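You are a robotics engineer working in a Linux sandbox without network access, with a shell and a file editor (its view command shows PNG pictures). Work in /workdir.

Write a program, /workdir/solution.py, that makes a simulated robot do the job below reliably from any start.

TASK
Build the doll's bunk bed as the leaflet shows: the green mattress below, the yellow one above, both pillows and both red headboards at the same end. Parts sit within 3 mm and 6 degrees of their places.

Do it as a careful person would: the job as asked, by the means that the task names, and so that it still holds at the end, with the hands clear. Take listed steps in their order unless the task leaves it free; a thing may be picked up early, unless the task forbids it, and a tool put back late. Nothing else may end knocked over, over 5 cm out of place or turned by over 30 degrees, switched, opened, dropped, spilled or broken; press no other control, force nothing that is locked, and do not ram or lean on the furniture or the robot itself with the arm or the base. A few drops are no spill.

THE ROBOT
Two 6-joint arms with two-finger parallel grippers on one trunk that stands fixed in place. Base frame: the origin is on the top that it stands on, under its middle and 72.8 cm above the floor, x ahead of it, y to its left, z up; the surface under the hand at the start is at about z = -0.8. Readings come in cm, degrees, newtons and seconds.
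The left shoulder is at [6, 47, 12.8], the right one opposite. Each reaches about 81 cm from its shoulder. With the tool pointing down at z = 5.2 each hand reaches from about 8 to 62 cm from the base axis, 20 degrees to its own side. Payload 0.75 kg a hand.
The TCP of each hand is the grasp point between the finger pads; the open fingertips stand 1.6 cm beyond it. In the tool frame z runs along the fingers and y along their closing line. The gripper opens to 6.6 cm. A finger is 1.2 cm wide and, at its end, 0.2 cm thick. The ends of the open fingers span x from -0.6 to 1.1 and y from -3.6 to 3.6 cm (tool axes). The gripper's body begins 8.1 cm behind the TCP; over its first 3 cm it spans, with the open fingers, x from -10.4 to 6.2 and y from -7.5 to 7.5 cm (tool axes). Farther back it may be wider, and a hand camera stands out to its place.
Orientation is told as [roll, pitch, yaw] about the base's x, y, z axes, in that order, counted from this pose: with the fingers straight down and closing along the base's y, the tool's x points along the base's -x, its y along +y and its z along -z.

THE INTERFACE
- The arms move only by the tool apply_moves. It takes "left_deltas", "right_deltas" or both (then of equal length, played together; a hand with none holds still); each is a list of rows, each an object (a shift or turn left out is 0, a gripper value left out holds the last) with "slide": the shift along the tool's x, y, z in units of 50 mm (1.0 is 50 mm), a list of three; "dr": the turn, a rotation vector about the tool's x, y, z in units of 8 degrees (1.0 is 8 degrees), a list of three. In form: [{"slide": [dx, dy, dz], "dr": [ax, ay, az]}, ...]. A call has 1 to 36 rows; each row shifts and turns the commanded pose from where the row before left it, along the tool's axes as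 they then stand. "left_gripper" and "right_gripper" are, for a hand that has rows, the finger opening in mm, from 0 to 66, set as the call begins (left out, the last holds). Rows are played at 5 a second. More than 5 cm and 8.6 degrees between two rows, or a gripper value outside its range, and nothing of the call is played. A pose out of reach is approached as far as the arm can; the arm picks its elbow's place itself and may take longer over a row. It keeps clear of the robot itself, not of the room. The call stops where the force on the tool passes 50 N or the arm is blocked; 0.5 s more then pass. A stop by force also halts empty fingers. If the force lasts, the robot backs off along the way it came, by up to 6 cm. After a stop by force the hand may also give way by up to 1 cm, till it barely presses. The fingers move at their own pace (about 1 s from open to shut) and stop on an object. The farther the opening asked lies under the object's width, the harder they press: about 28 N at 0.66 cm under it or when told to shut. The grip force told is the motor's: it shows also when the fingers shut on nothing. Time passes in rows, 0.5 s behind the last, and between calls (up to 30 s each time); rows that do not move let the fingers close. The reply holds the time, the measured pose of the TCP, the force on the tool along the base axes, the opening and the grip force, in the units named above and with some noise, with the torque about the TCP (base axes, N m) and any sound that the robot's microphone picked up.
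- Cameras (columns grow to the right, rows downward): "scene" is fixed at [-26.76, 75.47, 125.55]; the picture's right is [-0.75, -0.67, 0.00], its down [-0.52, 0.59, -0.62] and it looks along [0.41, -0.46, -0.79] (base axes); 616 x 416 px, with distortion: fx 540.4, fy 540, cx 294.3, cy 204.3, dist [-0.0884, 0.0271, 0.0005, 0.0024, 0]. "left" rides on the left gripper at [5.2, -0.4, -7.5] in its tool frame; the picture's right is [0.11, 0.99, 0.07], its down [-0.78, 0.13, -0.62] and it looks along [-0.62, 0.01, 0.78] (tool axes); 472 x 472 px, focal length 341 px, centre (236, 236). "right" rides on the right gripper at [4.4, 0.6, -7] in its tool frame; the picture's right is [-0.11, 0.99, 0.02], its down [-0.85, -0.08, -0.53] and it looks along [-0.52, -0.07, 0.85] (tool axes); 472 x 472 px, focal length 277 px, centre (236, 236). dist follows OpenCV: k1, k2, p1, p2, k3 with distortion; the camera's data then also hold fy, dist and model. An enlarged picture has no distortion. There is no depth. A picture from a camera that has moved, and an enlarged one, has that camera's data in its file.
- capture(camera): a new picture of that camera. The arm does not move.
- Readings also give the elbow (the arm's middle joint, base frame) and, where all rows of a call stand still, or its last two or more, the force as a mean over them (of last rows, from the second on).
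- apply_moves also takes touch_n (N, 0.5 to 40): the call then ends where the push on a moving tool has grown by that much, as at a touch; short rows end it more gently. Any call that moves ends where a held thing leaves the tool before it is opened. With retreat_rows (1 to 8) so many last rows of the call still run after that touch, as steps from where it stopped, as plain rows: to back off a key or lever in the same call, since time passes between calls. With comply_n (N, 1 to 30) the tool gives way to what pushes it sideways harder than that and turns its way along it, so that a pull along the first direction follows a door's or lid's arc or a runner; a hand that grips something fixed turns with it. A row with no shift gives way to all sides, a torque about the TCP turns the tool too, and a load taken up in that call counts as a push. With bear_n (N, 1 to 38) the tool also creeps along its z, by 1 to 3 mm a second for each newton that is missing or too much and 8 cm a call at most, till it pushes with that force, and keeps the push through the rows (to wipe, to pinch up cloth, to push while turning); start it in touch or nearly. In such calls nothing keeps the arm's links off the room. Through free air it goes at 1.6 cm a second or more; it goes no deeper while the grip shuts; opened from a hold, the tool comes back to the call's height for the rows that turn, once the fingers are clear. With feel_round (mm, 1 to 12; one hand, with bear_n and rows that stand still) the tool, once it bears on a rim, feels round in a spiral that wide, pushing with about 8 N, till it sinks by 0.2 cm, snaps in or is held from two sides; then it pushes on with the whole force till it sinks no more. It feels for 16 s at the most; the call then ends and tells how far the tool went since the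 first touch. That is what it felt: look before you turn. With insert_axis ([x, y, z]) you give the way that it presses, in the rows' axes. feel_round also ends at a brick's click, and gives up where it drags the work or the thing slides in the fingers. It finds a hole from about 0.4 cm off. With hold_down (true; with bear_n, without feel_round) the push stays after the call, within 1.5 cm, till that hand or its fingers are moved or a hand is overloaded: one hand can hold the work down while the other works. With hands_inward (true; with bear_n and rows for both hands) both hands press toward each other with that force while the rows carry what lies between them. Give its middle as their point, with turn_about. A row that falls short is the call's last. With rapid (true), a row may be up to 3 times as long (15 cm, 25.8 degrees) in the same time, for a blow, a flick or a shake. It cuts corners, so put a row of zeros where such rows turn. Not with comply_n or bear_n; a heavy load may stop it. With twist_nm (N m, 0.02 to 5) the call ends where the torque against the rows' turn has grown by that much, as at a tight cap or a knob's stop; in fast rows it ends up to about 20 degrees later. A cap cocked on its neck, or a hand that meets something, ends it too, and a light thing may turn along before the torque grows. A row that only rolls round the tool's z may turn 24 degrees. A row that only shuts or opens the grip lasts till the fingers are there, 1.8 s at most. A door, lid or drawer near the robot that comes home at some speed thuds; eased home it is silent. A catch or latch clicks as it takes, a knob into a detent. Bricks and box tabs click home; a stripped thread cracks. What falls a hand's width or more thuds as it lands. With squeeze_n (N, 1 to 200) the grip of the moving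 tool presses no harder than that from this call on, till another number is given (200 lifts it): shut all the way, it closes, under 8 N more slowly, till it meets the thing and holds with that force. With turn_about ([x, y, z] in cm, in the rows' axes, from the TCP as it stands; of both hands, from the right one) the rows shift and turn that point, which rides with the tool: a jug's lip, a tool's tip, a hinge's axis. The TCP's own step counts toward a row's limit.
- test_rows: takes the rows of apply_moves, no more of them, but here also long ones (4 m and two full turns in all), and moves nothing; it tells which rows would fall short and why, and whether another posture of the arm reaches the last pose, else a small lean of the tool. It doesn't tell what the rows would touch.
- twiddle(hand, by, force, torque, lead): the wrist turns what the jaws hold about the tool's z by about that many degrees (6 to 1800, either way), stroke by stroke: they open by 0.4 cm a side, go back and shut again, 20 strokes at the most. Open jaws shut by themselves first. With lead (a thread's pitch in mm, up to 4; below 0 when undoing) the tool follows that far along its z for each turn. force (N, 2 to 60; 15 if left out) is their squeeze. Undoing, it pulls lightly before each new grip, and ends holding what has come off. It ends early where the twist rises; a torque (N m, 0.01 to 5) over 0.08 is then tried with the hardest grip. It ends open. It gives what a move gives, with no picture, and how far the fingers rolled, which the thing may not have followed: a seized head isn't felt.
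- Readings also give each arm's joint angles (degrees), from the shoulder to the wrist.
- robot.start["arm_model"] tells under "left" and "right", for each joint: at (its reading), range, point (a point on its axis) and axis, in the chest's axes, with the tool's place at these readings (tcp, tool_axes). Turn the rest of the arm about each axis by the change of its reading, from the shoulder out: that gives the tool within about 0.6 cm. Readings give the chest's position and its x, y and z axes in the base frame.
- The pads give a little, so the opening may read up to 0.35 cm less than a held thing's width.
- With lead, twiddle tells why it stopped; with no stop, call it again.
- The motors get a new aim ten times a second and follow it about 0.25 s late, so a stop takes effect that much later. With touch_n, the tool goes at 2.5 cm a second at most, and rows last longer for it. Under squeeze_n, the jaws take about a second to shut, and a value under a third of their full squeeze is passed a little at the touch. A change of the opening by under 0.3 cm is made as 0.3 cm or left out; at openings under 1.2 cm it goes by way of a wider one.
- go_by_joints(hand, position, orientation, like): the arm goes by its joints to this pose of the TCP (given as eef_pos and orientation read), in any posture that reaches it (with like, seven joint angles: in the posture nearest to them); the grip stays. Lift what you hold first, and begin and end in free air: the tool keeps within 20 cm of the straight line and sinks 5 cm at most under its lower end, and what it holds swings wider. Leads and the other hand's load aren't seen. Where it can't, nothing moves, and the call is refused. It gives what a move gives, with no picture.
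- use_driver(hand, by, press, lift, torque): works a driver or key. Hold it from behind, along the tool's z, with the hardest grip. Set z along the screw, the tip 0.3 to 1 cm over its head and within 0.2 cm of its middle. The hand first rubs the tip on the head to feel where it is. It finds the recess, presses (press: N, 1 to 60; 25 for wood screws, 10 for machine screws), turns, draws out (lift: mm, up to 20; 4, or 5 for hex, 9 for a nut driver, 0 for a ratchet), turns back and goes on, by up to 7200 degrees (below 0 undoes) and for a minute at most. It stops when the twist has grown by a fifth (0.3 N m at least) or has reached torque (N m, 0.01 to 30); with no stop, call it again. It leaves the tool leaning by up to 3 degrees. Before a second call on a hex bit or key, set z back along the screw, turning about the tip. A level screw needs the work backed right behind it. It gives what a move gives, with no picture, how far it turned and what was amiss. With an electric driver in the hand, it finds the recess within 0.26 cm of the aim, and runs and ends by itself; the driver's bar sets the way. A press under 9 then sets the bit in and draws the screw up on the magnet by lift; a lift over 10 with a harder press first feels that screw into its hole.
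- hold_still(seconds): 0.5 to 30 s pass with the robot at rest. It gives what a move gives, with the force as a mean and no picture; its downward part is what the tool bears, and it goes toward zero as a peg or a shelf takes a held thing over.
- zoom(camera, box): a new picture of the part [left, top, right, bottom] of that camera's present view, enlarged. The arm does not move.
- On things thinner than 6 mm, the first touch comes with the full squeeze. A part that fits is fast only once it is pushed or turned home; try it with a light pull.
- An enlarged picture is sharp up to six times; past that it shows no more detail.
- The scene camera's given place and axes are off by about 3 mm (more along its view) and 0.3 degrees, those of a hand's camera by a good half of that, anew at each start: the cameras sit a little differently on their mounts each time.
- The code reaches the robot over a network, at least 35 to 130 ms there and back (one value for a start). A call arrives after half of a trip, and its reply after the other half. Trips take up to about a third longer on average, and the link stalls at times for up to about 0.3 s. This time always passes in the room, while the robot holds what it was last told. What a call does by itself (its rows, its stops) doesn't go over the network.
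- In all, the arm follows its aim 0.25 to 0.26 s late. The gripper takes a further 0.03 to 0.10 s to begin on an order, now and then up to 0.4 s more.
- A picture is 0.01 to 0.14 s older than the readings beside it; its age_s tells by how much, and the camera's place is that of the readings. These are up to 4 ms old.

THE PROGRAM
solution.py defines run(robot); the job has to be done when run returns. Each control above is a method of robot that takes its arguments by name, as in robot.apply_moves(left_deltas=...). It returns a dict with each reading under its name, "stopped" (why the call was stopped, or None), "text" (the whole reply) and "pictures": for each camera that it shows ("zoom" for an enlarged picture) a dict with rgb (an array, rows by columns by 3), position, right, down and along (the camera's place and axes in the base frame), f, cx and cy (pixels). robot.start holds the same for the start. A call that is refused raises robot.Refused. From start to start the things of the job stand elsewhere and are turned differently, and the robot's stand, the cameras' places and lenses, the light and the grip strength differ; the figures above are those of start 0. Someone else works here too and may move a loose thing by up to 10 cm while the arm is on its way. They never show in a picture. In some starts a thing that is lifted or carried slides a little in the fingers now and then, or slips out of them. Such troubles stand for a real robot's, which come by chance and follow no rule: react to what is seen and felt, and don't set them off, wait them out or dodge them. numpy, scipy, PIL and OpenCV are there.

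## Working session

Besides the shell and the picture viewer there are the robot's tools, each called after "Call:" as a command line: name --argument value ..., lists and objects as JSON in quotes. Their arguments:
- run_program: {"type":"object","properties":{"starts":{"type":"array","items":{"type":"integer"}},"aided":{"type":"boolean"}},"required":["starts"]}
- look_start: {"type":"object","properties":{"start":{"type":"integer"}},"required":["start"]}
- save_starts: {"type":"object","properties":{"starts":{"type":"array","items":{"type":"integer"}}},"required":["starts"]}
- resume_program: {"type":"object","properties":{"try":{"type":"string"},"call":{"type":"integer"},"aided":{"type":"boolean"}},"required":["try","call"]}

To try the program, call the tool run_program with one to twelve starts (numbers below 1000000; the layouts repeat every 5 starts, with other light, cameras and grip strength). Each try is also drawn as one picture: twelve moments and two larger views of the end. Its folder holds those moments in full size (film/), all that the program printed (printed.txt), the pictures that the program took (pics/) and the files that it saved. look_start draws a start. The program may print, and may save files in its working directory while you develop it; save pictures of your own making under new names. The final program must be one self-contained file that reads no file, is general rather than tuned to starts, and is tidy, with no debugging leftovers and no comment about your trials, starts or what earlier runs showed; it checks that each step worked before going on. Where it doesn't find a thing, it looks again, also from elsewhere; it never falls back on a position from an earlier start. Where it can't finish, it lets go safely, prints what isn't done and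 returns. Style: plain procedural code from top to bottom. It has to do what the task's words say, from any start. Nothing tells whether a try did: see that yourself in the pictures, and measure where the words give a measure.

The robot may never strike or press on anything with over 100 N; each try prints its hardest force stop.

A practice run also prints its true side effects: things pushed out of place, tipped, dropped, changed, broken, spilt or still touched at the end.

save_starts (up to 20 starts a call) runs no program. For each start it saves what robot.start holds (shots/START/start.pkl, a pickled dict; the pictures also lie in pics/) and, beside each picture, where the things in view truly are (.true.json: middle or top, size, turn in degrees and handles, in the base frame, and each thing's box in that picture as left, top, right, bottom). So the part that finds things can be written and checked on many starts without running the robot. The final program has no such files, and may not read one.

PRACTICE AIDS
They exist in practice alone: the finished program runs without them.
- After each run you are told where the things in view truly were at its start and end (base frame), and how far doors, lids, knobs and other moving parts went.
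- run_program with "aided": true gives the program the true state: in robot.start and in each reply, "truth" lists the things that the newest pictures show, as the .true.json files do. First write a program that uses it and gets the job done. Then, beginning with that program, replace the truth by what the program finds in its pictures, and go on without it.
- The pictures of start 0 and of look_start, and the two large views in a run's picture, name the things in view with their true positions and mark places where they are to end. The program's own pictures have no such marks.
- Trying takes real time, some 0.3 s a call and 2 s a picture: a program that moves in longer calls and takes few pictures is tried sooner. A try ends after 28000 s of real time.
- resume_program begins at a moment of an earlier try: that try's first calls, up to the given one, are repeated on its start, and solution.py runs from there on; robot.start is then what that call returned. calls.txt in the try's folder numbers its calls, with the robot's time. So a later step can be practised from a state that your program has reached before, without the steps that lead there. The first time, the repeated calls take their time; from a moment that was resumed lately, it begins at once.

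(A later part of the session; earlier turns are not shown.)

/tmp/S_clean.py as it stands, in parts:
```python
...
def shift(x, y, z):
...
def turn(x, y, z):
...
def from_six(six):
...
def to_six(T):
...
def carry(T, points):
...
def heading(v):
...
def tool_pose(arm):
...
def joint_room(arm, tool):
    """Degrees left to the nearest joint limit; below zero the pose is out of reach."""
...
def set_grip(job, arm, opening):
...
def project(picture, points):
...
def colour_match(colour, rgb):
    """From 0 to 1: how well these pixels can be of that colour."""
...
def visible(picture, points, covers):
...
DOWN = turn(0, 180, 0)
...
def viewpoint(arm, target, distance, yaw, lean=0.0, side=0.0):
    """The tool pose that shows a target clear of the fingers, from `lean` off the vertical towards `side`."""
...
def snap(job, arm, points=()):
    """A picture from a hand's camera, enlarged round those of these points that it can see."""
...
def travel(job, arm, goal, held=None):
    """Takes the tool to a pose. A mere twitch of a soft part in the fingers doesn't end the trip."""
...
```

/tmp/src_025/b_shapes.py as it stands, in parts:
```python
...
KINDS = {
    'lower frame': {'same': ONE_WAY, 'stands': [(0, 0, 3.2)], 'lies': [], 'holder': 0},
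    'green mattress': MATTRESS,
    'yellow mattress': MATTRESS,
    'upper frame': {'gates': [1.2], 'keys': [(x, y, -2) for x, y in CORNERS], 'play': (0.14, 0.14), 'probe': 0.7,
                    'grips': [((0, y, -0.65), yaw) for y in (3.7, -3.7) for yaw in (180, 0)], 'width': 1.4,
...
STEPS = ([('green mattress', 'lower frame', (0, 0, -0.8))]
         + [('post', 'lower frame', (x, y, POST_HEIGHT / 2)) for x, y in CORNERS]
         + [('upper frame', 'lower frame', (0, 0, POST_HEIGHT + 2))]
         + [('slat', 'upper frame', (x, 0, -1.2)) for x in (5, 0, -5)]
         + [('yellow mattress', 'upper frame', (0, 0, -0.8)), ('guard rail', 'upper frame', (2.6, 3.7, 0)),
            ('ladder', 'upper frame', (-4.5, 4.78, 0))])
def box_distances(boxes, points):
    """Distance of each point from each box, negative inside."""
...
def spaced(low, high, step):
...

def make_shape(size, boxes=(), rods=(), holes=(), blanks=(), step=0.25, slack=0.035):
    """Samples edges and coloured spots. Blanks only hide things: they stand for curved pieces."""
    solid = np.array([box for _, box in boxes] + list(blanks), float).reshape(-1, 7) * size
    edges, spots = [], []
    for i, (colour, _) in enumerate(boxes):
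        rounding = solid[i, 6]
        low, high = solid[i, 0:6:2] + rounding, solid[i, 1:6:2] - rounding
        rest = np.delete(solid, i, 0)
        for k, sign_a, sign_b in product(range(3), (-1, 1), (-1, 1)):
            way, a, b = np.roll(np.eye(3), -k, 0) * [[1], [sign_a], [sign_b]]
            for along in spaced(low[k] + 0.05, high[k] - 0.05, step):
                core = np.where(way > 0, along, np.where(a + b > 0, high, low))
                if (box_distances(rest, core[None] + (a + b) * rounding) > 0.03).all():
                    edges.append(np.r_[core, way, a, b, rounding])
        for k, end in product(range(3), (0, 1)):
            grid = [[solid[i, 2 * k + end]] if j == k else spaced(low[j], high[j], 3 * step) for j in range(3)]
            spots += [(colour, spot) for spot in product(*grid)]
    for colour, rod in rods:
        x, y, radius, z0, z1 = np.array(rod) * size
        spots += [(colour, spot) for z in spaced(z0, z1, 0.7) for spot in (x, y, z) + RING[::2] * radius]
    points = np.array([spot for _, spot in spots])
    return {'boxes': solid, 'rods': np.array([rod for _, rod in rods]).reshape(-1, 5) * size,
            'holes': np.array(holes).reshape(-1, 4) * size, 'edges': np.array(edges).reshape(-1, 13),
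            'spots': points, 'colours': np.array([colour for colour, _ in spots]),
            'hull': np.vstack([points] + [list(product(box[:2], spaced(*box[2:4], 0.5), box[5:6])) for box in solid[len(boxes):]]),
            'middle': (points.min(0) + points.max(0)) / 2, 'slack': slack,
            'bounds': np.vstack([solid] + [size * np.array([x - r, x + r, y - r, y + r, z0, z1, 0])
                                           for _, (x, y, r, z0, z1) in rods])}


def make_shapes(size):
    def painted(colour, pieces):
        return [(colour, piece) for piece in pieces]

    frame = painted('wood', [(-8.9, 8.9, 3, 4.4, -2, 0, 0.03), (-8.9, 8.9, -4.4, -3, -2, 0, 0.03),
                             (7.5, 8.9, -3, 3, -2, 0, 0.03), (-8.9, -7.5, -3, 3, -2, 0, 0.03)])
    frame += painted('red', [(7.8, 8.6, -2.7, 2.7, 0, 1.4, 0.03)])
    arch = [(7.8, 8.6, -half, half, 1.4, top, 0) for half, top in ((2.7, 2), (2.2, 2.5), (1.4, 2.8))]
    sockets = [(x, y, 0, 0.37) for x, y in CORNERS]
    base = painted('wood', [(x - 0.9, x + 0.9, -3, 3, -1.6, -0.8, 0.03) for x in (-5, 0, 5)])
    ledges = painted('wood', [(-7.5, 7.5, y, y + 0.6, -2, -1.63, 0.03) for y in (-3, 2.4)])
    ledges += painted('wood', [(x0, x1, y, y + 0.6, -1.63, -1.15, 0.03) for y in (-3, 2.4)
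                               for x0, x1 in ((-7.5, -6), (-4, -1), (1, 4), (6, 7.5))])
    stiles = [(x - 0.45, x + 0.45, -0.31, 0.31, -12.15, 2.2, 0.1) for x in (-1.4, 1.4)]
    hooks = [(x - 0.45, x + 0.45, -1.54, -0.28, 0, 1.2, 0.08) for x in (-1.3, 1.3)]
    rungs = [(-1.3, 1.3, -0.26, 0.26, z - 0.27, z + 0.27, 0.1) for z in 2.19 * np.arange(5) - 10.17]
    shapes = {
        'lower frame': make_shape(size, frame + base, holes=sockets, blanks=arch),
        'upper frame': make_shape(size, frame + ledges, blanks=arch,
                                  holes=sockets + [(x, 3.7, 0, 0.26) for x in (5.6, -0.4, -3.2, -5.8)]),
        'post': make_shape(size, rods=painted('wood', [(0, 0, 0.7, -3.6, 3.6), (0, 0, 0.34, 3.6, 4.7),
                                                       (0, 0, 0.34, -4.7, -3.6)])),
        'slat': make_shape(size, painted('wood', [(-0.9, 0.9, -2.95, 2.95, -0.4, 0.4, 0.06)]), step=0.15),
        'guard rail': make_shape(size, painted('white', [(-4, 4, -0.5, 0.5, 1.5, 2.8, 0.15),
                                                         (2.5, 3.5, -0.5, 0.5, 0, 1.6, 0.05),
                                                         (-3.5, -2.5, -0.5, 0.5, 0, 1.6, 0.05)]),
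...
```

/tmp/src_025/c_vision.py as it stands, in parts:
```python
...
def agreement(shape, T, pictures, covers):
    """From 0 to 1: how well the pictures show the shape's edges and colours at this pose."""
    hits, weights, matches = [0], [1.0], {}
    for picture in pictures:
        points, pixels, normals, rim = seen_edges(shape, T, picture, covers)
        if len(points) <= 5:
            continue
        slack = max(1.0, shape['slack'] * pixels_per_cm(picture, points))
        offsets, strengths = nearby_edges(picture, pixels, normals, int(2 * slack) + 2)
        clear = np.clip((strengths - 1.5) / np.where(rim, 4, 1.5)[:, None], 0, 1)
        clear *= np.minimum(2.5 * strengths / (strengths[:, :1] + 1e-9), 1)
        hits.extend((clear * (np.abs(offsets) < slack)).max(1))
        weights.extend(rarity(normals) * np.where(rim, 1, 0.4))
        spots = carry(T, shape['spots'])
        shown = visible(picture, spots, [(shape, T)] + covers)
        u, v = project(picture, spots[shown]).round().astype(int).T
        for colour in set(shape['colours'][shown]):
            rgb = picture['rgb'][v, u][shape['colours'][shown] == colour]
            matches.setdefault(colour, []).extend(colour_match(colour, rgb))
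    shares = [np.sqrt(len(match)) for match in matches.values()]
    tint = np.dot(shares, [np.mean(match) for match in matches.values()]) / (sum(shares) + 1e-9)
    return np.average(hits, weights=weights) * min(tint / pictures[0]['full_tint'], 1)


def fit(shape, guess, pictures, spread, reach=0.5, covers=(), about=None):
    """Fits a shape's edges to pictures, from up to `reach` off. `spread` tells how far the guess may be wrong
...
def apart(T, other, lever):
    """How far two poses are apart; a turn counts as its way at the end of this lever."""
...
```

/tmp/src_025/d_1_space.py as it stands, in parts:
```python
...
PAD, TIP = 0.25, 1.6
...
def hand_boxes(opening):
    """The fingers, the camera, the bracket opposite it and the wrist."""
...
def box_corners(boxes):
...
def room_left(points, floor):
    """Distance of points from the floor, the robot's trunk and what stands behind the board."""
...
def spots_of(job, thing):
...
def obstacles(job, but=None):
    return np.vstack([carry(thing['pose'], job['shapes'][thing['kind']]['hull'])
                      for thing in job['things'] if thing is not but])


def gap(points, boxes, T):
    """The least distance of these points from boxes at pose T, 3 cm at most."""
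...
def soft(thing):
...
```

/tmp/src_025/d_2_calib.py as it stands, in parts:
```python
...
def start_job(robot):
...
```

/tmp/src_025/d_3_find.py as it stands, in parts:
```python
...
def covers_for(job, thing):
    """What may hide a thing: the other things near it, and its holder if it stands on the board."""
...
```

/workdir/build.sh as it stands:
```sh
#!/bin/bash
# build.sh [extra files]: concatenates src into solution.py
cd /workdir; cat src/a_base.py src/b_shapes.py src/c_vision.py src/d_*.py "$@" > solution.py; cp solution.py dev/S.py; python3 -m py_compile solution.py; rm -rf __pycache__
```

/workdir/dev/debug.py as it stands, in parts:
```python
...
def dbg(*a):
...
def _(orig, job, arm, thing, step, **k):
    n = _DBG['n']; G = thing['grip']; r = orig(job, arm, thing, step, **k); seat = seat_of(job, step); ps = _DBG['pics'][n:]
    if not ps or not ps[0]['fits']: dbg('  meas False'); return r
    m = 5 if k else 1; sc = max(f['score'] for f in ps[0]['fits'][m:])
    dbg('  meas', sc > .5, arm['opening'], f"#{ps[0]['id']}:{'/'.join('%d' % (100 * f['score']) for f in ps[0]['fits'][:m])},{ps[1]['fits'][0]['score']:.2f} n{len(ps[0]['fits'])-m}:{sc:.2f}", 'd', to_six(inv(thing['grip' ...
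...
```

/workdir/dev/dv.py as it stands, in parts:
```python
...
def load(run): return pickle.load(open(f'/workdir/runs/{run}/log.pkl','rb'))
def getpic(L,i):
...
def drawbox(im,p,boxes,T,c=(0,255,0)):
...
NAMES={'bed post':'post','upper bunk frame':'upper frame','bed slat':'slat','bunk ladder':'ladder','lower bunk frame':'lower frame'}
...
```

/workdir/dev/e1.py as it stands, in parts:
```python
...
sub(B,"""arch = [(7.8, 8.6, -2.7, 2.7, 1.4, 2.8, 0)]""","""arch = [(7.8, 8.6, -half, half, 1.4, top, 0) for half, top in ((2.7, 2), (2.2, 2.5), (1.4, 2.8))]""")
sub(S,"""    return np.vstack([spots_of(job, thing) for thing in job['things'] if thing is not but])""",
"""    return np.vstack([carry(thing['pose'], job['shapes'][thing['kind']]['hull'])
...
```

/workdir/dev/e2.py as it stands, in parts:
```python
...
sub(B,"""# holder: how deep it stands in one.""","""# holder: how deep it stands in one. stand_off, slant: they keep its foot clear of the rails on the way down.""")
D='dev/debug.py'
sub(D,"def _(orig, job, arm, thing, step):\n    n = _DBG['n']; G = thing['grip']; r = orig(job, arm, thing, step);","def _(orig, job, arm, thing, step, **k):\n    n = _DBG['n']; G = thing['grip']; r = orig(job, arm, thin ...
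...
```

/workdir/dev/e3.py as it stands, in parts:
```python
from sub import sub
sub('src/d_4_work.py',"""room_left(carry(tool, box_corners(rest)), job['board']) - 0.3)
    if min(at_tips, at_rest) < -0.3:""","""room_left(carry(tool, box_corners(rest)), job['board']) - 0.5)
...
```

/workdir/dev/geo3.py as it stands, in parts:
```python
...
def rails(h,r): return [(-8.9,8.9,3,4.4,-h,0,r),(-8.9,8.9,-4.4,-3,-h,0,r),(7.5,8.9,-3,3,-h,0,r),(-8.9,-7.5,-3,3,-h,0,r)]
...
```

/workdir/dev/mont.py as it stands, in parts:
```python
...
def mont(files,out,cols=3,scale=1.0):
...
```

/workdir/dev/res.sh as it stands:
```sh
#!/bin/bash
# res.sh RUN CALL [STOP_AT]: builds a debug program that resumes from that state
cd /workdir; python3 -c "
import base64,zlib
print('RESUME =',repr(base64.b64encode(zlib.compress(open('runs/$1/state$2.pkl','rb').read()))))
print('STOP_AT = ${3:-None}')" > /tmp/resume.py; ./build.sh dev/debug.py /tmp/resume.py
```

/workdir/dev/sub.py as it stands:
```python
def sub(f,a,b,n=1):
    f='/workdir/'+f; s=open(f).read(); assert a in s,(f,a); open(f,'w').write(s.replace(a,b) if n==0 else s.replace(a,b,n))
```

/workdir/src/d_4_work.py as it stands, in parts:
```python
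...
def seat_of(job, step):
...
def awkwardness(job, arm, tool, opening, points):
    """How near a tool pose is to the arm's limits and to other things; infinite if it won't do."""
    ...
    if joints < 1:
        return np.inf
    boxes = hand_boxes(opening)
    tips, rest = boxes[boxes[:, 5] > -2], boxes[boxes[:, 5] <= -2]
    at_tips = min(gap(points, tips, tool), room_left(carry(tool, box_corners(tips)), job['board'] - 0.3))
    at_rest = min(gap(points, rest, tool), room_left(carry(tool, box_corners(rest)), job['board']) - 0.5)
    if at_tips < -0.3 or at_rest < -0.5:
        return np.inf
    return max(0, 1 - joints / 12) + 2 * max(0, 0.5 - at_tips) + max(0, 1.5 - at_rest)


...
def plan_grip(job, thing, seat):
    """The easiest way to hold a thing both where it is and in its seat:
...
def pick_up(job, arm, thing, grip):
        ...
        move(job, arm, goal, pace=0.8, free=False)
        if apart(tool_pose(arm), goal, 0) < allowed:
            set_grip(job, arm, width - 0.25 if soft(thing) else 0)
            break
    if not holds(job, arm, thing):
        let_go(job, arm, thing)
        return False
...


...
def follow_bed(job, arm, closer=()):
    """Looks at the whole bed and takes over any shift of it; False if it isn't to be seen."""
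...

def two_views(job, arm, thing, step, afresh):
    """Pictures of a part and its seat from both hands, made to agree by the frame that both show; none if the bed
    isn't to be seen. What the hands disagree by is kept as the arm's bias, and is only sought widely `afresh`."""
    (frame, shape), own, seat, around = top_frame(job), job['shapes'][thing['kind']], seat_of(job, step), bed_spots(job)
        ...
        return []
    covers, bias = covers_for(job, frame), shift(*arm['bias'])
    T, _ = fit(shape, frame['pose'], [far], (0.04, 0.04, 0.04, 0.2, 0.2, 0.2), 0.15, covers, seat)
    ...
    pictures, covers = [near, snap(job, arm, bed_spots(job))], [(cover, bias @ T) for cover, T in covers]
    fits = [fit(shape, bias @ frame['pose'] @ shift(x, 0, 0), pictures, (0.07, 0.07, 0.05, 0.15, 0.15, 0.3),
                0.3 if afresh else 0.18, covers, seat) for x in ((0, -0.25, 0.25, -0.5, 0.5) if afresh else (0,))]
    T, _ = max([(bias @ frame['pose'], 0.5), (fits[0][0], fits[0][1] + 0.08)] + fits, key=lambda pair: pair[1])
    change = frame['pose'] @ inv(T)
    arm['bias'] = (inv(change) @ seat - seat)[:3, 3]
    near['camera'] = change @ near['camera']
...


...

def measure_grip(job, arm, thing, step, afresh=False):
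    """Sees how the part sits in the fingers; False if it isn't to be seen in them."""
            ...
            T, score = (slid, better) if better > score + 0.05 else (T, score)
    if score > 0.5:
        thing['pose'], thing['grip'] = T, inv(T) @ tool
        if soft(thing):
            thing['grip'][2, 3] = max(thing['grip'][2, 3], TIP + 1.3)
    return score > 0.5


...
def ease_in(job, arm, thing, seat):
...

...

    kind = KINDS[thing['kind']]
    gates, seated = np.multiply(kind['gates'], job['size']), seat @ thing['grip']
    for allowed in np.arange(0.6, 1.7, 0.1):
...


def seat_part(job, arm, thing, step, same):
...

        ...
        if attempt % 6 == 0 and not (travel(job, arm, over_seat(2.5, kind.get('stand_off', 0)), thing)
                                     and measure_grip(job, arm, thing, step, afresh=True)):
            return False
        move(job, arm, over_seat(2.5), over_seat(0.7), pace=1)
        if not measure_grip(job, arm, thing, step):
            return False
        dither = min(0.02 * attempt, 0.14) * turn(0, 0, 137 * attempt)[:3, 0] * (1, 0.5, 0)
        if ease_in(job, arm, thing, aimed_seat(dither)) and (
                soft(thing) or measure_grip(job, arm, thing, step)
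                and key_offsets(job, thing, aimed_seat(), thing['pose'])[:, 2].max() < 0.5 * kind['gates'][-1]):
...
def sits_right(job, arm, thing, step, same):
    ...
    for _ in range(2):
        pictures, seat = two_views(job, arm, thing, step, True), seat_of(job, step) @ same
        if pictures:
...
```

```bash
cd /workdir/dev && cat > e4.py <<'E'
from sub import sub
B,C,D1,D2,D3,D4='src/b_shapes.py','src/c_vision.py','src/d_1_space.py','src/d_2_calib.py','src/d_3_find.py','src/d_4_work.py'
# arch gets spots
sub(B,'''def make_shape(size, boxes=(), rods=(), holes=(), blanks=(), step=0.25, slack=0.035):
    """Samples edges and coloured spots. Blanks only hide things: they stand for curved pieces."""
    solid = np.array([box for _, box in boxes] + list(blanks), float).reshape(-1, 7) * size
    edges, spots = [], []
    for i, (colour, _) in enumerate(boxes):''','''def make_shape(size, boxes=(), rods=(), holes=(), curved=(), step=0.25, slack=0.035):
    """Samples edges and coloured spots. The boxes that stand for curved pieces give no edges."""
    solid = np.array([box for _, box in [*boxes, *curved]], float).reshape(-1, 7) * size
    edges, spots = [], []
    for i, (colour, _) in enumerate([*boxes, *curved]):''')
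sub(B,"if (box_distances(rest, core[None]","if i < len(boxes) and (box_distances(rest, core[None]")
sub(B,"""            'hull': np.vstack([points] + [list(product(box[:2], spaced(*box[2:4], 0.5), box[5:6])) for box in solid[len(boxes):]]),
""","")
sub(B,"arch = [(7.8, 8.6, -half, half, 1.4, top, 0) for half, top in ((2.7, 2), (2.2, 2.5), (1.4, 2.8))]",
 "arch = painted('red', [(7.8, 8.6, -half, half, low, high, 0)\n                           for half, low, high in ((2.7, 1.4, 2), (2.2, 2, 2.5), (1.4, 2.5, 2.8))])")
sub(B,"blanks=arch","curved=arch",0)
sub(D1,"""    return np.vstack([carry(thing['pose'], job['shapes'][thing['kind']]['hull'])
                      for thing in job['things'] if thing is not but])""","""    return np.vstack([spots_of(job, thing) for thing in job['things'] if thing is not but])""")
sub(C,"""    return np.average(hits, weights=weights) * min(tint / pictures[0]['full_tint'], 1)""",
"""    headboard = np.mean(matches.get('red', []) + [0, 1])
    return np.average(hits, weights=weights) * min(tint / pictures[0]['full_tint'], 0.7 + 0.7 * headboard, 1)""")
# body of the hand keeps a real margin
sub(D4,"""    boxes = hand_boxes(opening)
    tips, rest = boxes[boxes[:, 5] > -2], boxes[boxes[:, 5] <= -2]
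    at_tips = min(gap(points, tips, tool), room_left(carry(tool, box_corners(tips)), job['board'] - 0.3))
    at_rest = min(gap(points, rest, tool), room_left(carry(tool, box_corners(rest)), job['board']) - 0.5)
    if at_tips < -0.3 or at_rest < -0.5:
        return np.inf
    return max(0, 1 - joints / 12) + 2 * max(0, 0.5 - at_tips) + max(0, 1.5 - at_rest)""",
"""    boxes = hand_boxes(opening)
    fingers, body = boxes[boxes[:, 5] > -4], boxes[boxes[:, 5] <= -4]
    at_fingers = min(gap(points, fingers, tool), room_left(carry(tool, box_corners(fingers)), job['board'] - 0.2))
    at_body = min(gap(points, body, tool), room_left(carry(tool, box_corners(body)), job['board']))
    if at_fingers < -0.4 or at_body < 0.2:
        return np.inf
    return max(0, 1 - joints / 12) + 2 * max(0, 0.5 - at_fingers) + 2 * max(0, 1.5 - at_body)""")
# no wide bias search
sub(D4,"def two_views(job, arm, thing, step, afresh):","def two_views(job, arm, thing, step):")
sub(D4,"is kept as the arm's bias, and is only sought widely `afresh`.","is kept as the arm's bias.")
sub(D4,"bias = covers_for(job, frame), shift(*arm['bias'])","bias = covers_for(job, frame), shift(*0.8 * arm['bias'])")
sub(D4,"""    fits = [fit(shape, bias @ frame['pose'] @ shift(x, 0, 0), pictures, (0.07, 0.07, 0.05, 0.15, 0.15, 0.3),
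                0.3 if afresh else 0.18, covers, seat) for x in ((0, -0.25, 0.25, -0.5, 0.5) if afresh else (0,))]
    T, _ = max([(bias @ frame['pose'], 0.5), (fits[0][0], fits[0][1] + 0.08)] + fits, key=lambda pair: pair[1])
    change = frame['pose'] @ inv(T)
""","""    T, score = fit(shape, bias @ frame['pose'], pictures, (0.07, 0.07, 0.05, 0.15, 0.15, 0.3), 0.25, covers, seat)
    change = frame['pose'] @ inv(T) if score > 0.5 else inv(bias)
""")
sub(D4,"def measure_grip(job, arm, thing, step, afresh=False):","def measure_grip(job, arm, thing, step):")
sub(D4,"two_views(job, arm, thing, step, afresh)","two_views(job, arm, thing, step)")
sub(D4,"measure_grip(job, arm, thing, step, afresh=True)","measure_grip(job, arm, thing, step)")
sub(D4,"two_views(job, arm, thing, step, True)","two_views(job, arm, thing, step)")
sub(D4,"""    if score > 0.5:
        thing['pose'], thing['grip'] = T, inv(T) @ tool
        if soft(thing):
            thing['grip'][2, 3] = max(thing['grip'][2, 3], TIP + 1.3)
    return score > 0.5""","""    if score <= 0.5:
        return False
    grip = inv(T) @ tool
    if soft(thing):
        # Foam bends in the fingers: what is seen counts half, and the tips have to stay over the rails.
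        grip = thing['grip'] @ from_six(to_six(inv(thing['grip']) @ grip) / 2)
        grip[2, 3] = max(grip[2, 3], TIP + 1.3)
    thing['pose'], thing['grip'] = T, grip
    return True""")
sub(D4,"""    kind = KINDS[thing['kind']]
    if not follow_bed(""","""    kind, as_taken = KINDS[thing['kind']], thing['grip']
    if not follow_bed(""")
sub(D4,"""        if not measure_grip(job, arm, thing, step):
            return False
        dither""","""        if not measure_grip(job, arm, thing, step):
            return False
        if attempt and not kind['holder'] and norm(to_six(inv(as_taken) @ thing['grip'])[3:]) > 12:
            return False
        dither""")
sub(D4,"""            set_grip(job, arm, width - 0.25 if soft(thing) else 0)
            break
""","""            set_grip(job, arm, width - 0.25 if soft(thing) else 0)
        if not allowed < miss < 0.8:
            break
""")
sub(D4,"""        if apart(tool_pose(arm), goal, 0) < allowed:
""","""        miss = apart(tool_pose(arm), goal, 0)
        if miss <= allowed:
""")
sub('dev/debug.py',"m = 5 if k else 1;","m = 1;")
E
python3 e4.py
cat > tplan.py <<'E'
from dv import *
import json
def synth(s):
    st=pickle.load(open(f'/workdir/shots/{s}/start.pkl','rb'))
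    class R: start=st
    job=start_job(R);th={}
    for c in('scene','left','right'):
        for t in json.load(open(f'/workdir/shots/{s}/pics/000_{c}.true.json'))['things']: th[(t['name'],tuple(t['centre']))]=t
    th=list(th.values());low=[t for t in th if t['name']=='lower bunk frame']
    if not low: return None
    low=low[0];size=max(low['size'])/17.8;job['size']=size;job['shapes']=make_shapes(size);job['board']=low['foot_top_z'][0];job['things']=[]
    for t in th:
        k=NAMES.get(t['name'],t['name'])
        if k not in KINDS: continue
        T=shift(*t['centre'][:2],job['board']+KINDS[k]['stands'][0][2]*size)@turn(0,0,t['yaw']+180)
        if k=='ladder': T=T@shift(0,.6,0)
        job['things'].append(dict(kind=k,pose=T,seated=k=='lower frame'))
        if k=='lower frame': job['bed']=T
    return job
def lean(p): return round(float(np.degrees(np.arcsin(p[3][2,0]))))
if __name__=='__main__':
  for s in sys.argv[1:]:
    job=synth(s);out=[]
    if not job: continue
    for st in STEPS:
        th=[t for t in job['things'] if t['kind']==st[0] and not t['seated']]
        if st[0]=='post': th=sorted(th,key=lambda t:t['pose'][1,3])[:1]
        ps=[(p,t) for t in th if (p:=plan_grip(job,t,seat_of(job,st)))]
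        if not ps:
            out.append(st[0][:3]+(':NONE' if th else ':-'));t=th[0] if th else dict(kind=st[0]);job['things']+=[] if th else [t]
        else:
            p,t=min(ps,key=lambda p:p[0][0]);out.append(f"{st[0][:3]}:{p[0]:.1f}{p[1]['side'][0]}{lean(p)}")
        t['seated'],t['pose']=st,seat_of(job,st)
    print(s,round(job['size'],2),round(heading(job['bed'][:,0])),*out,flush=True)
E
(python3 tplan.py 10 11 12 13 14 15 16 17 18 19 > /tmp/o1 & python3 tplan.py 20 21 22 23 24 25 26 27 28 29 > /tmp/o2; wait); cat /tmp/o1 /tmp/o2
```

```text
Traceback (most recent call last):
  File "/workdir/dev/tplan.py", line 28, in <module>
    ps=[(p,t) for t in th if (p:=plan_grip(job,t,seat_of(job,st)))]
                                 ~~~~~~~~~^^^^^^^^^^^^^^^^^^^^^^^
  File "/tmp/S_clean.py", line 1062, in plan_grip
    cost, takes = abs(lean + 5) / 25 + max(0, lean - 5, -25 - lean) / 10, options(thing['pose'], to_take)
                                                                          ~~~~~~~^^^^^^^^^^^^^^^^^^^^^^^^
  File "/tmp/S_clean.py", line 1055, in options
    rated = [(effort(tool), same, tool) for same, tool in tools if tool[2, 2] < -0.3]
              ~~~~~~^^^^^^
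  File "/tmp/S_clean.py", line 1048, in to_take
    return lost + awkwardness(job, arm, shallow, min(width + 1.6, 6.6), points) if lost < kind['bite'] + 0.3 else np.inf
                  ~~~~~~~~~~~^^^^^^^^^^^^^^^^^^^^^^^^^^^^^^^^^^^^^^^^^^^^^^^^^^
  File "/tmp/S_clean.py", line 1022, in awkwardness
    joints = min(joint_room(arm, tool), joint_room(arm, raised(tool, APPROACH))) if tool[2, 2] < -0.3 else 0
                 ~~~~~~~~~~^^^^^^^^^^^
  File "/tmp/S_clean.py", line 127, in joint_room
    q = inverse(arm['side'], inv(arm_foot(arm['side'], arm['errors'])) @ tool) - arm['errors'][:6]
                                                       ~~~^^^^^^^^^^
KeyError: 'errors'
Traceback (most recent call last):
  File "/workdir/dev/tplan.py", line 28, in <module>
    ps=[(p,t) for t in th if (p:=plan_grip(job,t,seat_of(job,st)))]
                                 ~~~~~~~~~^^^^^^^^^^^^^^^^^^^^^^^
  File "/tmp/S_clean.py", line 1062, in plan_grip
    cost, takes = abs(lean + 5) / 25 + max(0, lean - 5, -25 - lean) / 10, options(thing['pose'], to_take)
                                                                          ~~~~~~~^^^^^^^^^^^^^^^^^^^^^^^^
  File "/tmp/S_clean.py", line 1055, in options
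    rated = [(effort(tool), same, tool) for same, tool in tools if tool[2, 2] < -0.3]
              ~~~~~~^^^^^^
  File "/tmp/S_clean.py", line 1048, in to_take
    return lost + awkwardness(job, arm, shallow, min(width + 1.6, 6.6), points) if lost < kind['bite'] + 0.3 else np.inf
                  ~~~~~~~~~~~^^^^^^^^^^^^^^^^^^^^^^^^^^^^^^^^^^^^^^^^^^^^^^^^^^
  File "/tmp/S_clean.py", line 1022, in awkwardness
    joints = min(joint_room(arm, tool), joint_room(arm, raised(tool, APPROACH))) if tool[2, 2] < -0.3 else 0
                 ~~~~~~~~~~^^^^^^^^^^^
  File "/tmp/S_clean.py", line 127, in joint_room
    q = inverse(arm['side'], inv(arm_foot(arm['side'], arm['errors'])) @ tool) - arm['errors'][:6]
                                                       ~~~^^^^^^^^^^
KeyError: 'errors'
```

```bash
cd /workdir/dev && sed -i "s/    job=start_job(R);th={}/    job=start_job(R);th={};rng=np.random.default_rng(int(s))\n    for a in job['arms'].values(): a['errors']=rng.normal(size=20)*ERROR_SPREAD*.6/" tplan.py; export OMP_NUM_THREADS=1; (python3 tplan.py 10 11 12 13 14 15 16 17 18 19 > /tmp/o1 & python3 tplan.py 20 21 22 23 24 25 26 27 28 29 > /tmp/o2; wait); cat /tmp/o1 /tmp/o2
```

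```text
10 0.94 95 gre:0.6l-5 pos:0.2l-5 pos:0.1l-5 pos:0.1l-5 pos:0.0l-5 upp:0.3l-5 sla:2.5r-20 sla:0.3r-5 sla:3.9r-30 yel:1.2r-5 gua:0.3r-5 lad:1.4r-5
11 0.97 85 gre:0.6l-5 pos:0.7l-15 pos:0.3l-10 pos:0.1l-5 pos:0.0l-5 upp:0.8l-5 sla:1.3r-5 sla:0.2r-5 sla:2.9r-30 yel:1.2r-5 gua:0.3r-5 lad:1.3r-5
12 0.98 90 gre:0.6l-5 pos:0.6l-10 pos:0.1l-5 pos:0.1l-5 pos:0.1l-5 upp:0.8l-5 sla:2.8r-20 sla:0.2r-5 sla:2.7r-30 yel:1.1r-5 gua:0.2r-5 lad:1.3r-5
13 0.94 87 gre:0.6l-5 pos:0.3l-10 pos:0.0l-5 pos:0.1l-5 pos:0.1l-5 upp:0.8l-5 sla:2.2r-15 sla:0.2r-5 sla:3.2r-25 yel:1.2r-5 gua:0.2r-5 lad:1.4r-5
14 0.96 89 gre:0.6l-5 pos:0.1l-5 pos:0.1l-5 pos:0.1l-5 pos:0.1l-5 upp:0.8l-5 sla:4.0r-30 sla:0.2r-5 sla:2.8r-30 yel:1.2r-5 gua:0.5r-10 lad:1.4r-5
15 0.94 95 gre:0.6l-5 pos:0.3l-10 pos:0.1l-5 pos:0.1l-5 pos:0.0l-5 upp:0.2l-5 sla:2.8r-25 sla:0.3r-5 sla:3.9r-30 yel:1.2r-5 gua:0.4r-5 lad:1.4r-5
16 0.97 85 gre:0.6l-5 pos:0.7l-15 pos:0.4l-10 pos:0.1l-5 pos:0.1l-5 upp:0.8l-5 sla:1.4r-5 sla:0.2r-5 sla:2.9r-30 yel:1.2r-5 gua:0.2r-5 lad:1.4r-5
17 0.98 90 gre:0.6l-5 pos:0.4l-10 pos:0.1l-5 pos:0.1l-5 pos:0.1l-5 upp:0.8l-5 sla:3.1r-20 sla:0.2r-5 sla:2.7r-30 yel:1.1r-5 gua:0.2r-5 lad:1.3r-5
18 0.94 87 gre:0.6l-5 pos:0.4l-10 pos:0.0l-5 pos:0.1l-5 pos:0.1l-5 upp:0.8l-5 sla:1.9r-10 sla:0.2r-5 sla:3.2r-25 yel:1.2r-5 gua:0.3r-5 lad:1.4r-5
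19 0.96 89 gre:0.6l-5 pos:0.2l-5 pos:0.0l-5 pos:0.1l-5 pos:0.0l-5 upp:0.8l-5 sla:4.0r-30 sla:0.2r-5 sla:2.8r-30 yel:1.2r-5 gua:0.5r-10 lad:1.3r-5
20 0.94 95 gre:0.6l-5 pos:0.3l-10 pos:0.1l-5 pos:0.1l-5 pos:0.0l-5 upp:0.3l-5 sla:2.8r-20 sla:0.3r-5 sla:3.9r-30 yel:1.2r-5 gua:0.3r-5 lad:1.4r-5
21 0.97 85 gre:0.6l-5 pos:0.7l-15 pos:0.4l-10 pos:0.1l-5 pos:0.1l-5 upp:0.8l-5 sla:1.3r-5 sla:0.2r-5 sla:2.9r-30 yel:1.2r-5 gua:0.3r-5 lad:1.4r-5
22 0.98 90 gre:0.6l-5 pos:0.3l-10 pos:0.1l-5 pos:0.1l-5 pos:0.1l-5 upp:0.8l-5 sla:2.9r-20 sla:0.2r-5 sla:2.7r-30 yel:1.1r-5 gua:0.2r-5 lad:1.3r-5
23 0.94 87 gre:0.6l-5 pos:0.3l-10 pos:0.1l-5 pos:0.1l-5 pos:0.1l-5 upp:0.9l-5 sla:1.7r-5 sla:0.2r-5 sla:3.2r-25 yel:1.2r-5 gua:0.3r-5 lad:1.4r-5
24 0.96 89 gre:0.6l-5 pos:0.1l-5 pos:0.0l-5 pos:0.1l-5 pos:0.0l-5 upp:0.8l-5 sla:3.4r-25 sla:0.2r-5 sla:2.9r-30 yel:1.2r-5 gua:0.4r-5 lad:1.4r-5
25 0.94 95 gre:0.6l-5 pos:0.3l-10 pos:0.1l-5 pos:0.1l-5 pos:0.1l-5 upp:0.2l-5 sla:2.7r-20 sla:0.3r-5 sla:3.9r-30 yel:1.2r-5 gua:0.3r-5 lad:1.4r-5
26 0.97 85 gre:0.6l-5 pos:0.8l-15 pos:0.4l-10 pos:0.1l-5 pos:0.1l-5 upp:0.8l-5 sla:1.4r-5 sla:0.2r-5 sla:2.9r-30 yel:1.2r-5 gua:0.2r-5 lad:1.4r-5
27 0.98 90 gre:0.6l-5 pos:0.4l-10 pos:0.1l-5 pos:0.1l-5 pos:0.1l-5 upp:0.8l-5 sla:3.0r-20 sla:0.2r-5 sla:2.6r-30 yel:1.1r-5 gua:0.2r-5 lad:1.3r-5
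28 0.94 87 gre:0.6l-5 pos:0.3l-10 pos:0.0l-5 pos:0.1l-5 pos:0.1l-5 upp:0.8l-5 sla:1.9r-5 sla:0.2r-5 sla:3.1r-25 yel:1.2r-5 gua:0.3r-5 lad:1.4r-5
29 0.96 89 gre:0.6l-5 pos:0.1l-5 pos:0.0l-5 pos:0.1l-5 pos:0.0l-5 upp:0.8l-5 sla:4.2r-30 sla:0.2r-5 sla:2.8r-30 yel:1.2r-5 gua:0.5r-10 lad:1.4r-5
```

```bash
cd /workdir && cat > /tmp/exp.py <<'E'

def try_step(job, step):
    L, R = job['arms']['left'], job['arms']['right']
    target = np.array([24, -12, 33])
    views = [viewpoint(L, target, 34, s + 180, lean, s) for lean in (90, 85, 80, 70, 60) for s in (100, 110, 90, 120)]
    view = next(v for v in views if joint_room(L, v) > 2)
    travel(job, L, view)
    set_grip(job, R, 3.3)
    for yaw, lean in ((10, 0), (55, 0), (100, 0), (100, -50), (10, -50), (190, -50)):
        T = shift(*target) @ turn(-lean, 0, 0) @ turn(0, 0, yaw) @ DOWN @ shift(0, 0, 8)
        dbg('room', joint_room(R, T))
        if joint_room(R, T) > 1:
            travel(job, R, T)
            snap(job, L, carry(tool_pose(R), box_corners(hand_boxes(3.3))))
    raise SystemExit
E
dev/res.sh 025_start3 84; ./build.sh dev/debug.py /tmp/resume.py /tmp/exp.py
```

```text
(no output)
```

Call:
resume_program --try "025_start3" --call 84

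```text
start 3: the program ran to its end; ended at 243 s after 15 calls; force stops 0; side effects: none; picture: runs/026_start3/film.png
truly, at the start (base frame, cm): bed post middle [40.6, 27.5, 5.7], turned 180.0 degrees; bed post middle [40.3, 23.8, 5.7], turned 103.0 degrees; bed post middle [40.1, 20.0, 5.7], turned -134.0 degrees; bed post middle [39.9, 16.2, 5.7], turned -3.0 degrees; upper bunk frame middle [33.2, 21.2, 3.0], turned 93.0 degrees; bed slat middle [18.7, -14.7, 1.8], turned 87.0 degrees; bed slat middle [18.4, -19.4, 1.8], turned -93.0 degrees; bed slat middle [16.8, -24.6, 1.8], turned -82.0 degrees; green mattress middle [20.4, 23.0, 2.0], turned -93.0 degrees; yellow mattress middle [21.0, -32.3, 2.0], turned -3.0 degrees; guard rail middle [31.7, -18.8, 3.0], turned 87.0 degrees; bunk ladder middle [31.9, -30.6, 7.8], turned -93.0 degrees; lower bunk frame middle [22.9, 0.7, 3.6], turned -93.0 degrees; blue work board middle [30.0, 0.3, 1.4], turned -93.0 degrees; leaflet middle [58.9, 37.1, 13.2], turned -93.0 degrees; toy crane jib middle [72.2, -4.5, 14.4], turned to 0.0 degrees (shut 0.0, open 90.0)
truly, at the end (base frame, cm): bed post middle [40.6, 27.5, 5.7], turned 180.0 degrees; bed post middle [40.3, 23.8, 5.7], turned 103.0 degrees; bed post middle [40.1, 20.0, 5.7], turned -134.0 degrees; bed post middle [39.9, 16.2, 5.7], turned -3.0 degrees; upper bunk frame middle [33.2, 21.2, 3.0], turned 93.0 degrees; bed slat middle [18.7, -14.7, 1.8], turned 87.0 degrees; bed slat middle [18.4, -19.4, 1.8], turned -93.0 degrees; bed slat middle [16.8, -24.6, 1.8], turned -82.0 degrees; green mattress middle [20.4, 23.0, 2.0], turned -93.0 degrees; yellow mattress middle [21.0, -32.3, 2.0], turned -3.0 degrees; guard rail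 middle [31.7, -18.8, 3.0], turned 87.0 degrees; bunk ladder middle [31.9, -30.6, 7.8], turned -93.0 degrees; lower bunk frame middle [22.9, 0.7, 3.6], turned -93.0 degrees; blue work board middle [30.0, 0.3, 1.4], turned -93.0 degrees
truly, parts that move: toy crane jib turns from 0 (shut) to 90 (open) degrees: 0 at the start, 0 to 0 on the way, 0 at the end
```

```bash
cd /workdir/dev && cat > a.py <<'E'
from dv import *
ims=[];L=load('026_start3')
for i in range(1,len(L['pics'])+1):
    p=getpic(L,i);im=(255*(p['raw']/255)**.55).astype(np.uint8)
    drawbox(im,p,hand_boxes(3.3)[12:],p['covers'][1][1])
    ims+= [im]
mont(ims,'/workdir/pics/m.png',3,1.15)
E
python3 a.py
```

```text
(no output)
```

View /workdir/pics/m.png

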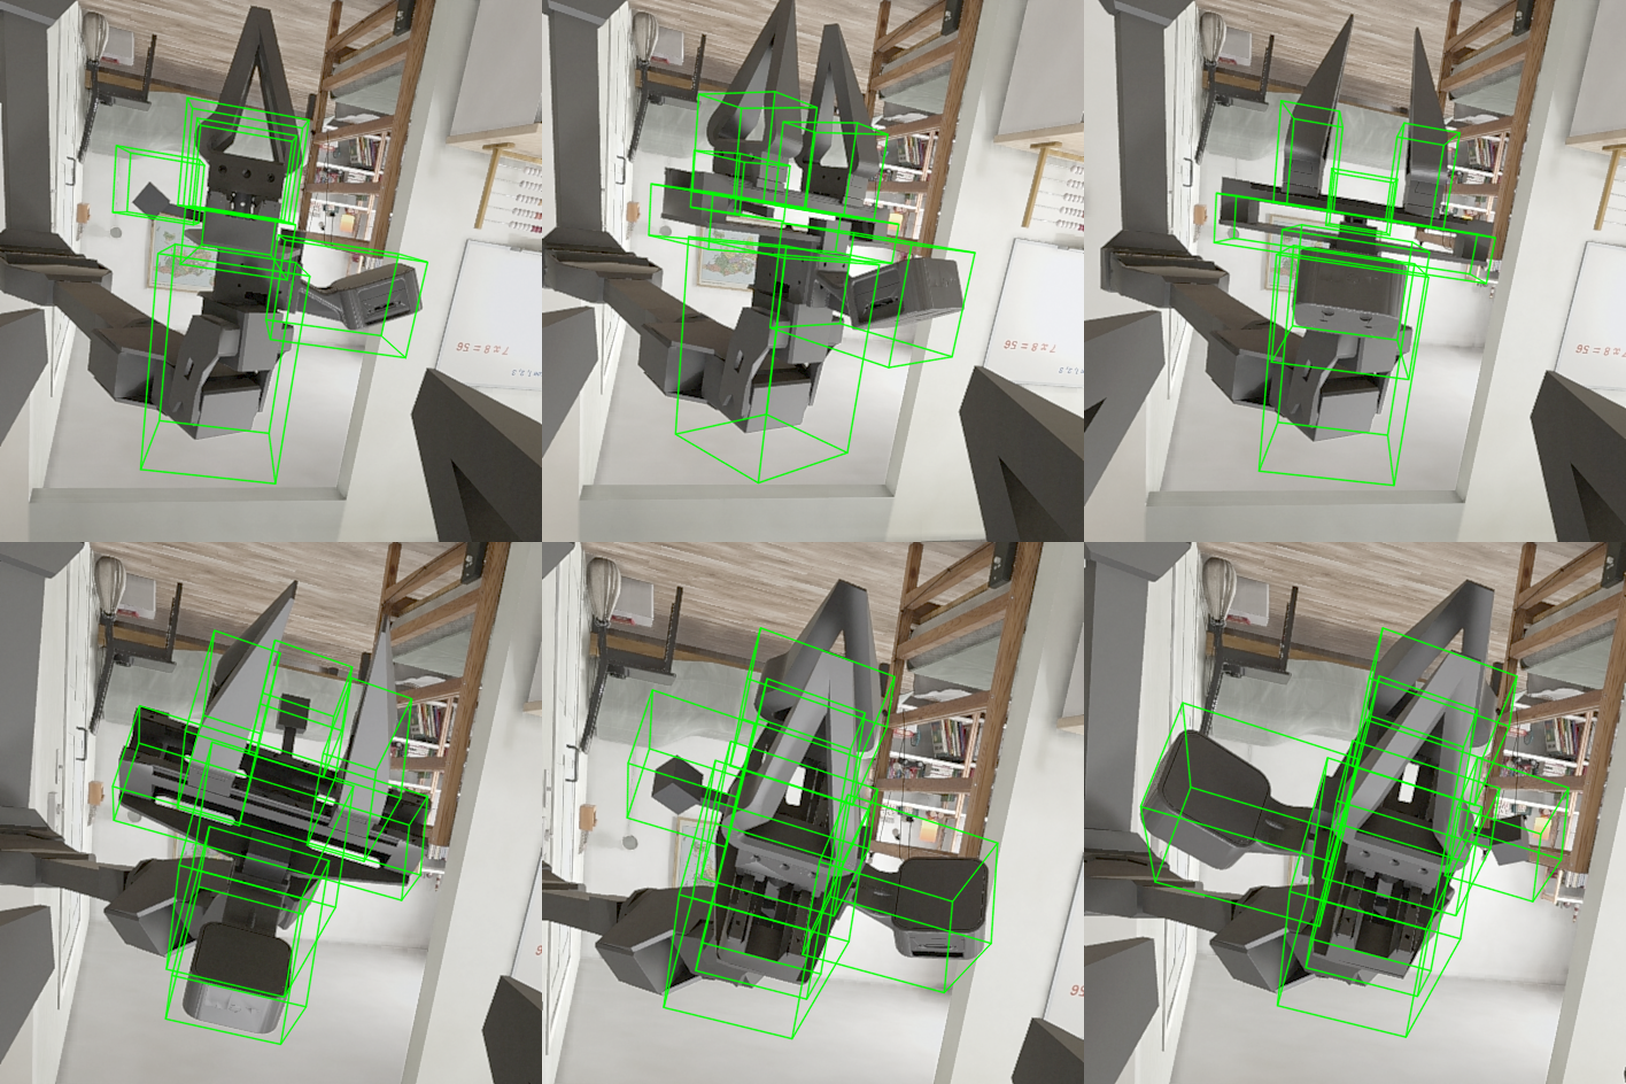

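```bash
cd /workdir/dev && python3 -c "
from sub import sub
sub('src/d_1_space.py','(-2.5, 2.5, -7.5, 7.5, -10.6, -8.1, 0)','(-1.9, 1.9, -7.5, 7.5, -10.6, -7.4, 0)')"
cat > a.py <<'E'
from dv import *
def kind_of(L,sh):
    for k,s in L['job']['shapes'].items():
        if len(s['boxes'])==len(sh['boxes']) and s['colours'][0]==sh['colours'][0] and (len(s['rods'])==len(sh['rods']) or 'frame' in k): return k
for run in sys.argv[1:]:
    L=load(run);job=L['job'];res={}
    for e in L['pics']:
        if not e['fits']: continue
        f=max(e['fits'],key=lambda f:f['score']);k=kind_of(L,f['shape'])
        if not k or len(KINDS[k]['same'])>1 or f['score']<.6 or len(f['ids'])>1 or f['about'] is not None: continue
        size=abs(f['shape']['boxes'][0,0]/make_shapes(1)[k]['boxes'][0,0]) if k not in res else res[k][0][0]
        sh=make_shapes(size)[k] if k not in res else res[k][0][1]
        res.setdefault(k,[(size,sh)])
        p=getpic(L,e['id']);p['camera']=f['camera']
        a=fit(sh,f['T'],[p],f['spread'],.3,f['covers'])[1];b=fit(sh,f['T']@turn(0,0,180),[p],f['spread'],.5,f['covers'])[1]
        res[k].append('%d:%d/%d'%(100*f['score'],100*a,100*b))
    print(run)
    for k in res: print('  ',k[:5],*res[k][1:])
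E
export OMP_NUM_THREADS=1; python3 a.py 025_start7 025_start3 > /tmp/o1 & python3 a.py 025_start6 025_start10 > /tmp/o2; wait; cat /tmp/o1 /tmp/o2
```

```text
025_start7
   lower 81:61/78 69:56/79 83:65/93 83:64/92 86:67/90 82:63/91 90:71/91 85:65/94 74:60/85 82:65/94 76:81/57 75:75/52 85:87/60 74:74/51 85:81/65 88:88/62 89:89/61 87:87/60 88:88/60 91:91/62 81:87/61 88:88/61 90:90/65 75:60/84 81:60/78 87:81/64 91:91/62 84:86/63 92:92/64 76:83/56 91:91/65 91:91/74 89:89/87 91:91/64 94:93/64 91:90/59 78:88/43 77:88/43 77:84/46 76:83/45 76:86/45
   yello 84:86/54 94:94/51
   ladde 86:85/61 93:93/82
   green 73:81/40 95:95/59 94:94/57
   upper 84:78/52 74:74/47 93:88/54 89:88/54 89:88/54 89:88/54 90:90/54 90:90/53
025_start3
   lower 89:89/63 95:95/65 85:85/58 90:90/62 92:92/64 93:93/66 91:91/65 86:86/58 94:94/65 94:94/65 80:80/55 88:88/61 88:88/62 93:93/63 86:86/60 92:92/63 92:92/64 86:89/61 89:89/62 93:93/66 93:29/20 80:45/31 78:34/25 80:44/25 81:56/31 81:47/26
   yello 94:92/44 94:94/49
   ladde 65:65/48 63:61/48 79:79/68 77:77/62 94:94/84
   upper 78:87/58 94:94/59 79:80/51 90:89/56 90:90/56 90:89/56 91:89/56 89:87/54 90:88/54 88:86/50
   green 94:94/54 95:95/55
025_start6
   lower 83:83/59 94:94/64 88:88/60 93:93/65 94:94/64 92:87/66 94:94/65 92:92/63 93:93/64 94:94/63 80:80/54 88:88/61 88:88/60 90:90/62 91:90/63 80:80/55 88:88/60 95:95/66 89:89/63 90:90/66 90:79/54 79:80/47 60:58/35 63:50/31 86:69/36 80:63/35 84:64/34 82:65/37 75:72/37
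   yello 95:95/56 93:94/53 94:94/57
   ladde 86:86/64 81:81/63
   green 94:94/56 96:96/48 94:94/54
   upper 90:91/57 77:77/50 90:89/57 92:89/57 90:88/56 91:87/56 92:91/55 91:89/53
025_start10
   lower 86:86/61 83:79/63 90:90/62 94:94/65 91:86/66 95:95/66 80:77/64 90:82/65 92:92/67 93:93/62 80:82/57 90:73/61 89:83/63 90:80/60 88:80/62 88:79/62 80:74/57 84:81/61 89:84/63 92:83/62 91:21/17 77:32/28 73:30/18 74:22/25 75:34/29 73:30/32
   yello 96:96/54 94:94/50
   ladde 78:78/63 89:89/70 93:93/86
   green 87:88/58 96:94/60 95:95/58
   upper 84:83/54 77:77/47 91:88/54 92:89/54 91:87/52 88:86/51 91:89/55 90:87/54
```

```bash
cd /workdir/dev && cat > a.py <<'E'
from dv import *
import glob
for d in sorted(glob.glob('/workdir/runs/02[345]_*')):
    run=d.split('/')[-1];L=load(run);sh=make_shapes(.97)['lower frame'];R={'red':[],'wood':[]}
    for e in L['pics'][:36]:
        if not e['fits'] or abs(e['fits'][-1]['shape']['boxes'][:1,0].sum()+8.9*.97)>1e-6: continue
        f=e['fits'][-1]
        if f['score']<.7 or f['T'][1,0]<0: continue
        p=getpic(L,e['id']);s=carry(f['T'],sh['spots']);v=visible(p,s,[(sh,f['T'])]);u,w=project(p,s[v]).round().astype(int).T
        for c in R: R[c]+=list(p['rgb'][w,u][sh['colours'][v]==c])
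    o=[]
    for c in R:
        r,g,b=np.log(np.array(R[c])+6).T
        o+=[c,np.percentile(r-g,[10,50,90]),np.percentile(g-(r+b)/2,[10,50,90]),'%.2f'%colour_match('red',np.array(R[c])).mean()]
    print(run,*o)
E
python3 a.py
```

```text
023_start0 red [0.39 0.77 1.01] [-0.27 -0.18  0.08] 0.72 wood [0.2  0.27 0.38] [0.01 0.08 0.14] 0.00
023_start3 red [0.58 0.93 1.33] [-0.58 -0.46 -0.21] 0.92 wood [0.24 0.32 0.49] [-0.03  0.04  0.1 ] 0.01
023_start4 red [0.63 1.25 1.62] [-0.91 -0.73 -0.15] 0.92 wood [0.36 0.47 0.65] [-0.11 -0.03  0.03] 0.12
023_start6 red [0.56 0.93 1.33] [-0.61 -0.46 -0.05] 0.86 wood [0.29 0.39 0.52] [-0.04  0.03  0.08] 0.01
024_start10 red [0.3  0.76 0.99] [-0.19 -0.07  0.16] 0.46 wood [0.14 0.21 0.32] [0.08 0.17 0.23] 0.00
024_start3 red [0.59 0.93 1.32] [-0.57 -0.46 -0.2 ] 0.91 wood [0.24 0.32 0.49] [-0.03  0.04  0.1 ] 0.01
024_start6 red [0.56 0.93 1.32] [-0.6  -0.45 -0.05] 0.87 wood [0.3  0.38 0.52] [-0.04  0.03  0.09] 0.01
024_start7 red [0.42 0.97 1.3 ] [-0.41 -0.28 -0.01] 0.84 wood [0.23 0.31 0.5 ] [-0.01  0.07  0.15] 0.00
024_start8 red [0.45 0.82 1.12] [-0.44 -0.34 -0.06] 0.87 wood [0.18 0.26 0.39] [0.01 0.07 0.13] 0.00
024_start9 red [0.52 1.04 1.4 ] [-0.75 -0.57 -0.08] 0.88 wood [0.31 0.39 0.53] [-0.08 -0.01  0.04] 0.05
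025_start10 red [0.31 0.75 0.98] [-0.19 -0.08  0.15] 0.45 wood [0.14 0.2  0.32] [0.08 0.17 0.23] 0.00
025_start3 red [0.6  0.92 1.32] [-0.57 -0.46 -0.22] 0.93 wood [0.24 0.33 0.49] [-0.03  0.04  0.1 ] 0.01
025_start6 red [0.56 0.92 1.33] [-0.59 -0.45 -0.05] 0.88 wood [0.3  0.39 0.52] [-0.04  0.03  0.08] 0.01
025_start7 red [0.52 0.99 1.3 ] [-0.41 -0.27 -0.03] 0.84 wood [0.19 0.3  0.49] [-0.    0.07  0.15] 0.00
```

```bash
cd /workdir/dev && python3 -c "
from sub import sub
sub('src/c_vision.py',\"'red': (redness - 0.45, -greenness - 0.1)\",\"'red': (redness - 0.48, redness - greenness - 0.55)\")"; python3 a.py | awk '{print $1,$(NF-0)}' | tr '\n' ' '; python3 a.py | sed 's/wood.*//' | awk '{print $NF}' | tr '\n' ' '; cd ..; ./build.sh dev/debug.py
```

```text
023_start0 0.00 023_start3 0.08 023_start4 0.31 023_start6 0.08 024_start10 0.00 024_start3 0.08 024_start6 0.08 024_start7 0.04 024_start8 0.01 024_start9 0.12 025_start10 0.00 025_start3 0.08 025_start6 0.09 025_start7 0.04 0.81 0.93 0.97 0.92 0.78 0.92 0.92 0.86 0.88 0.91 0.79 0.94 0.94 0.89 
```

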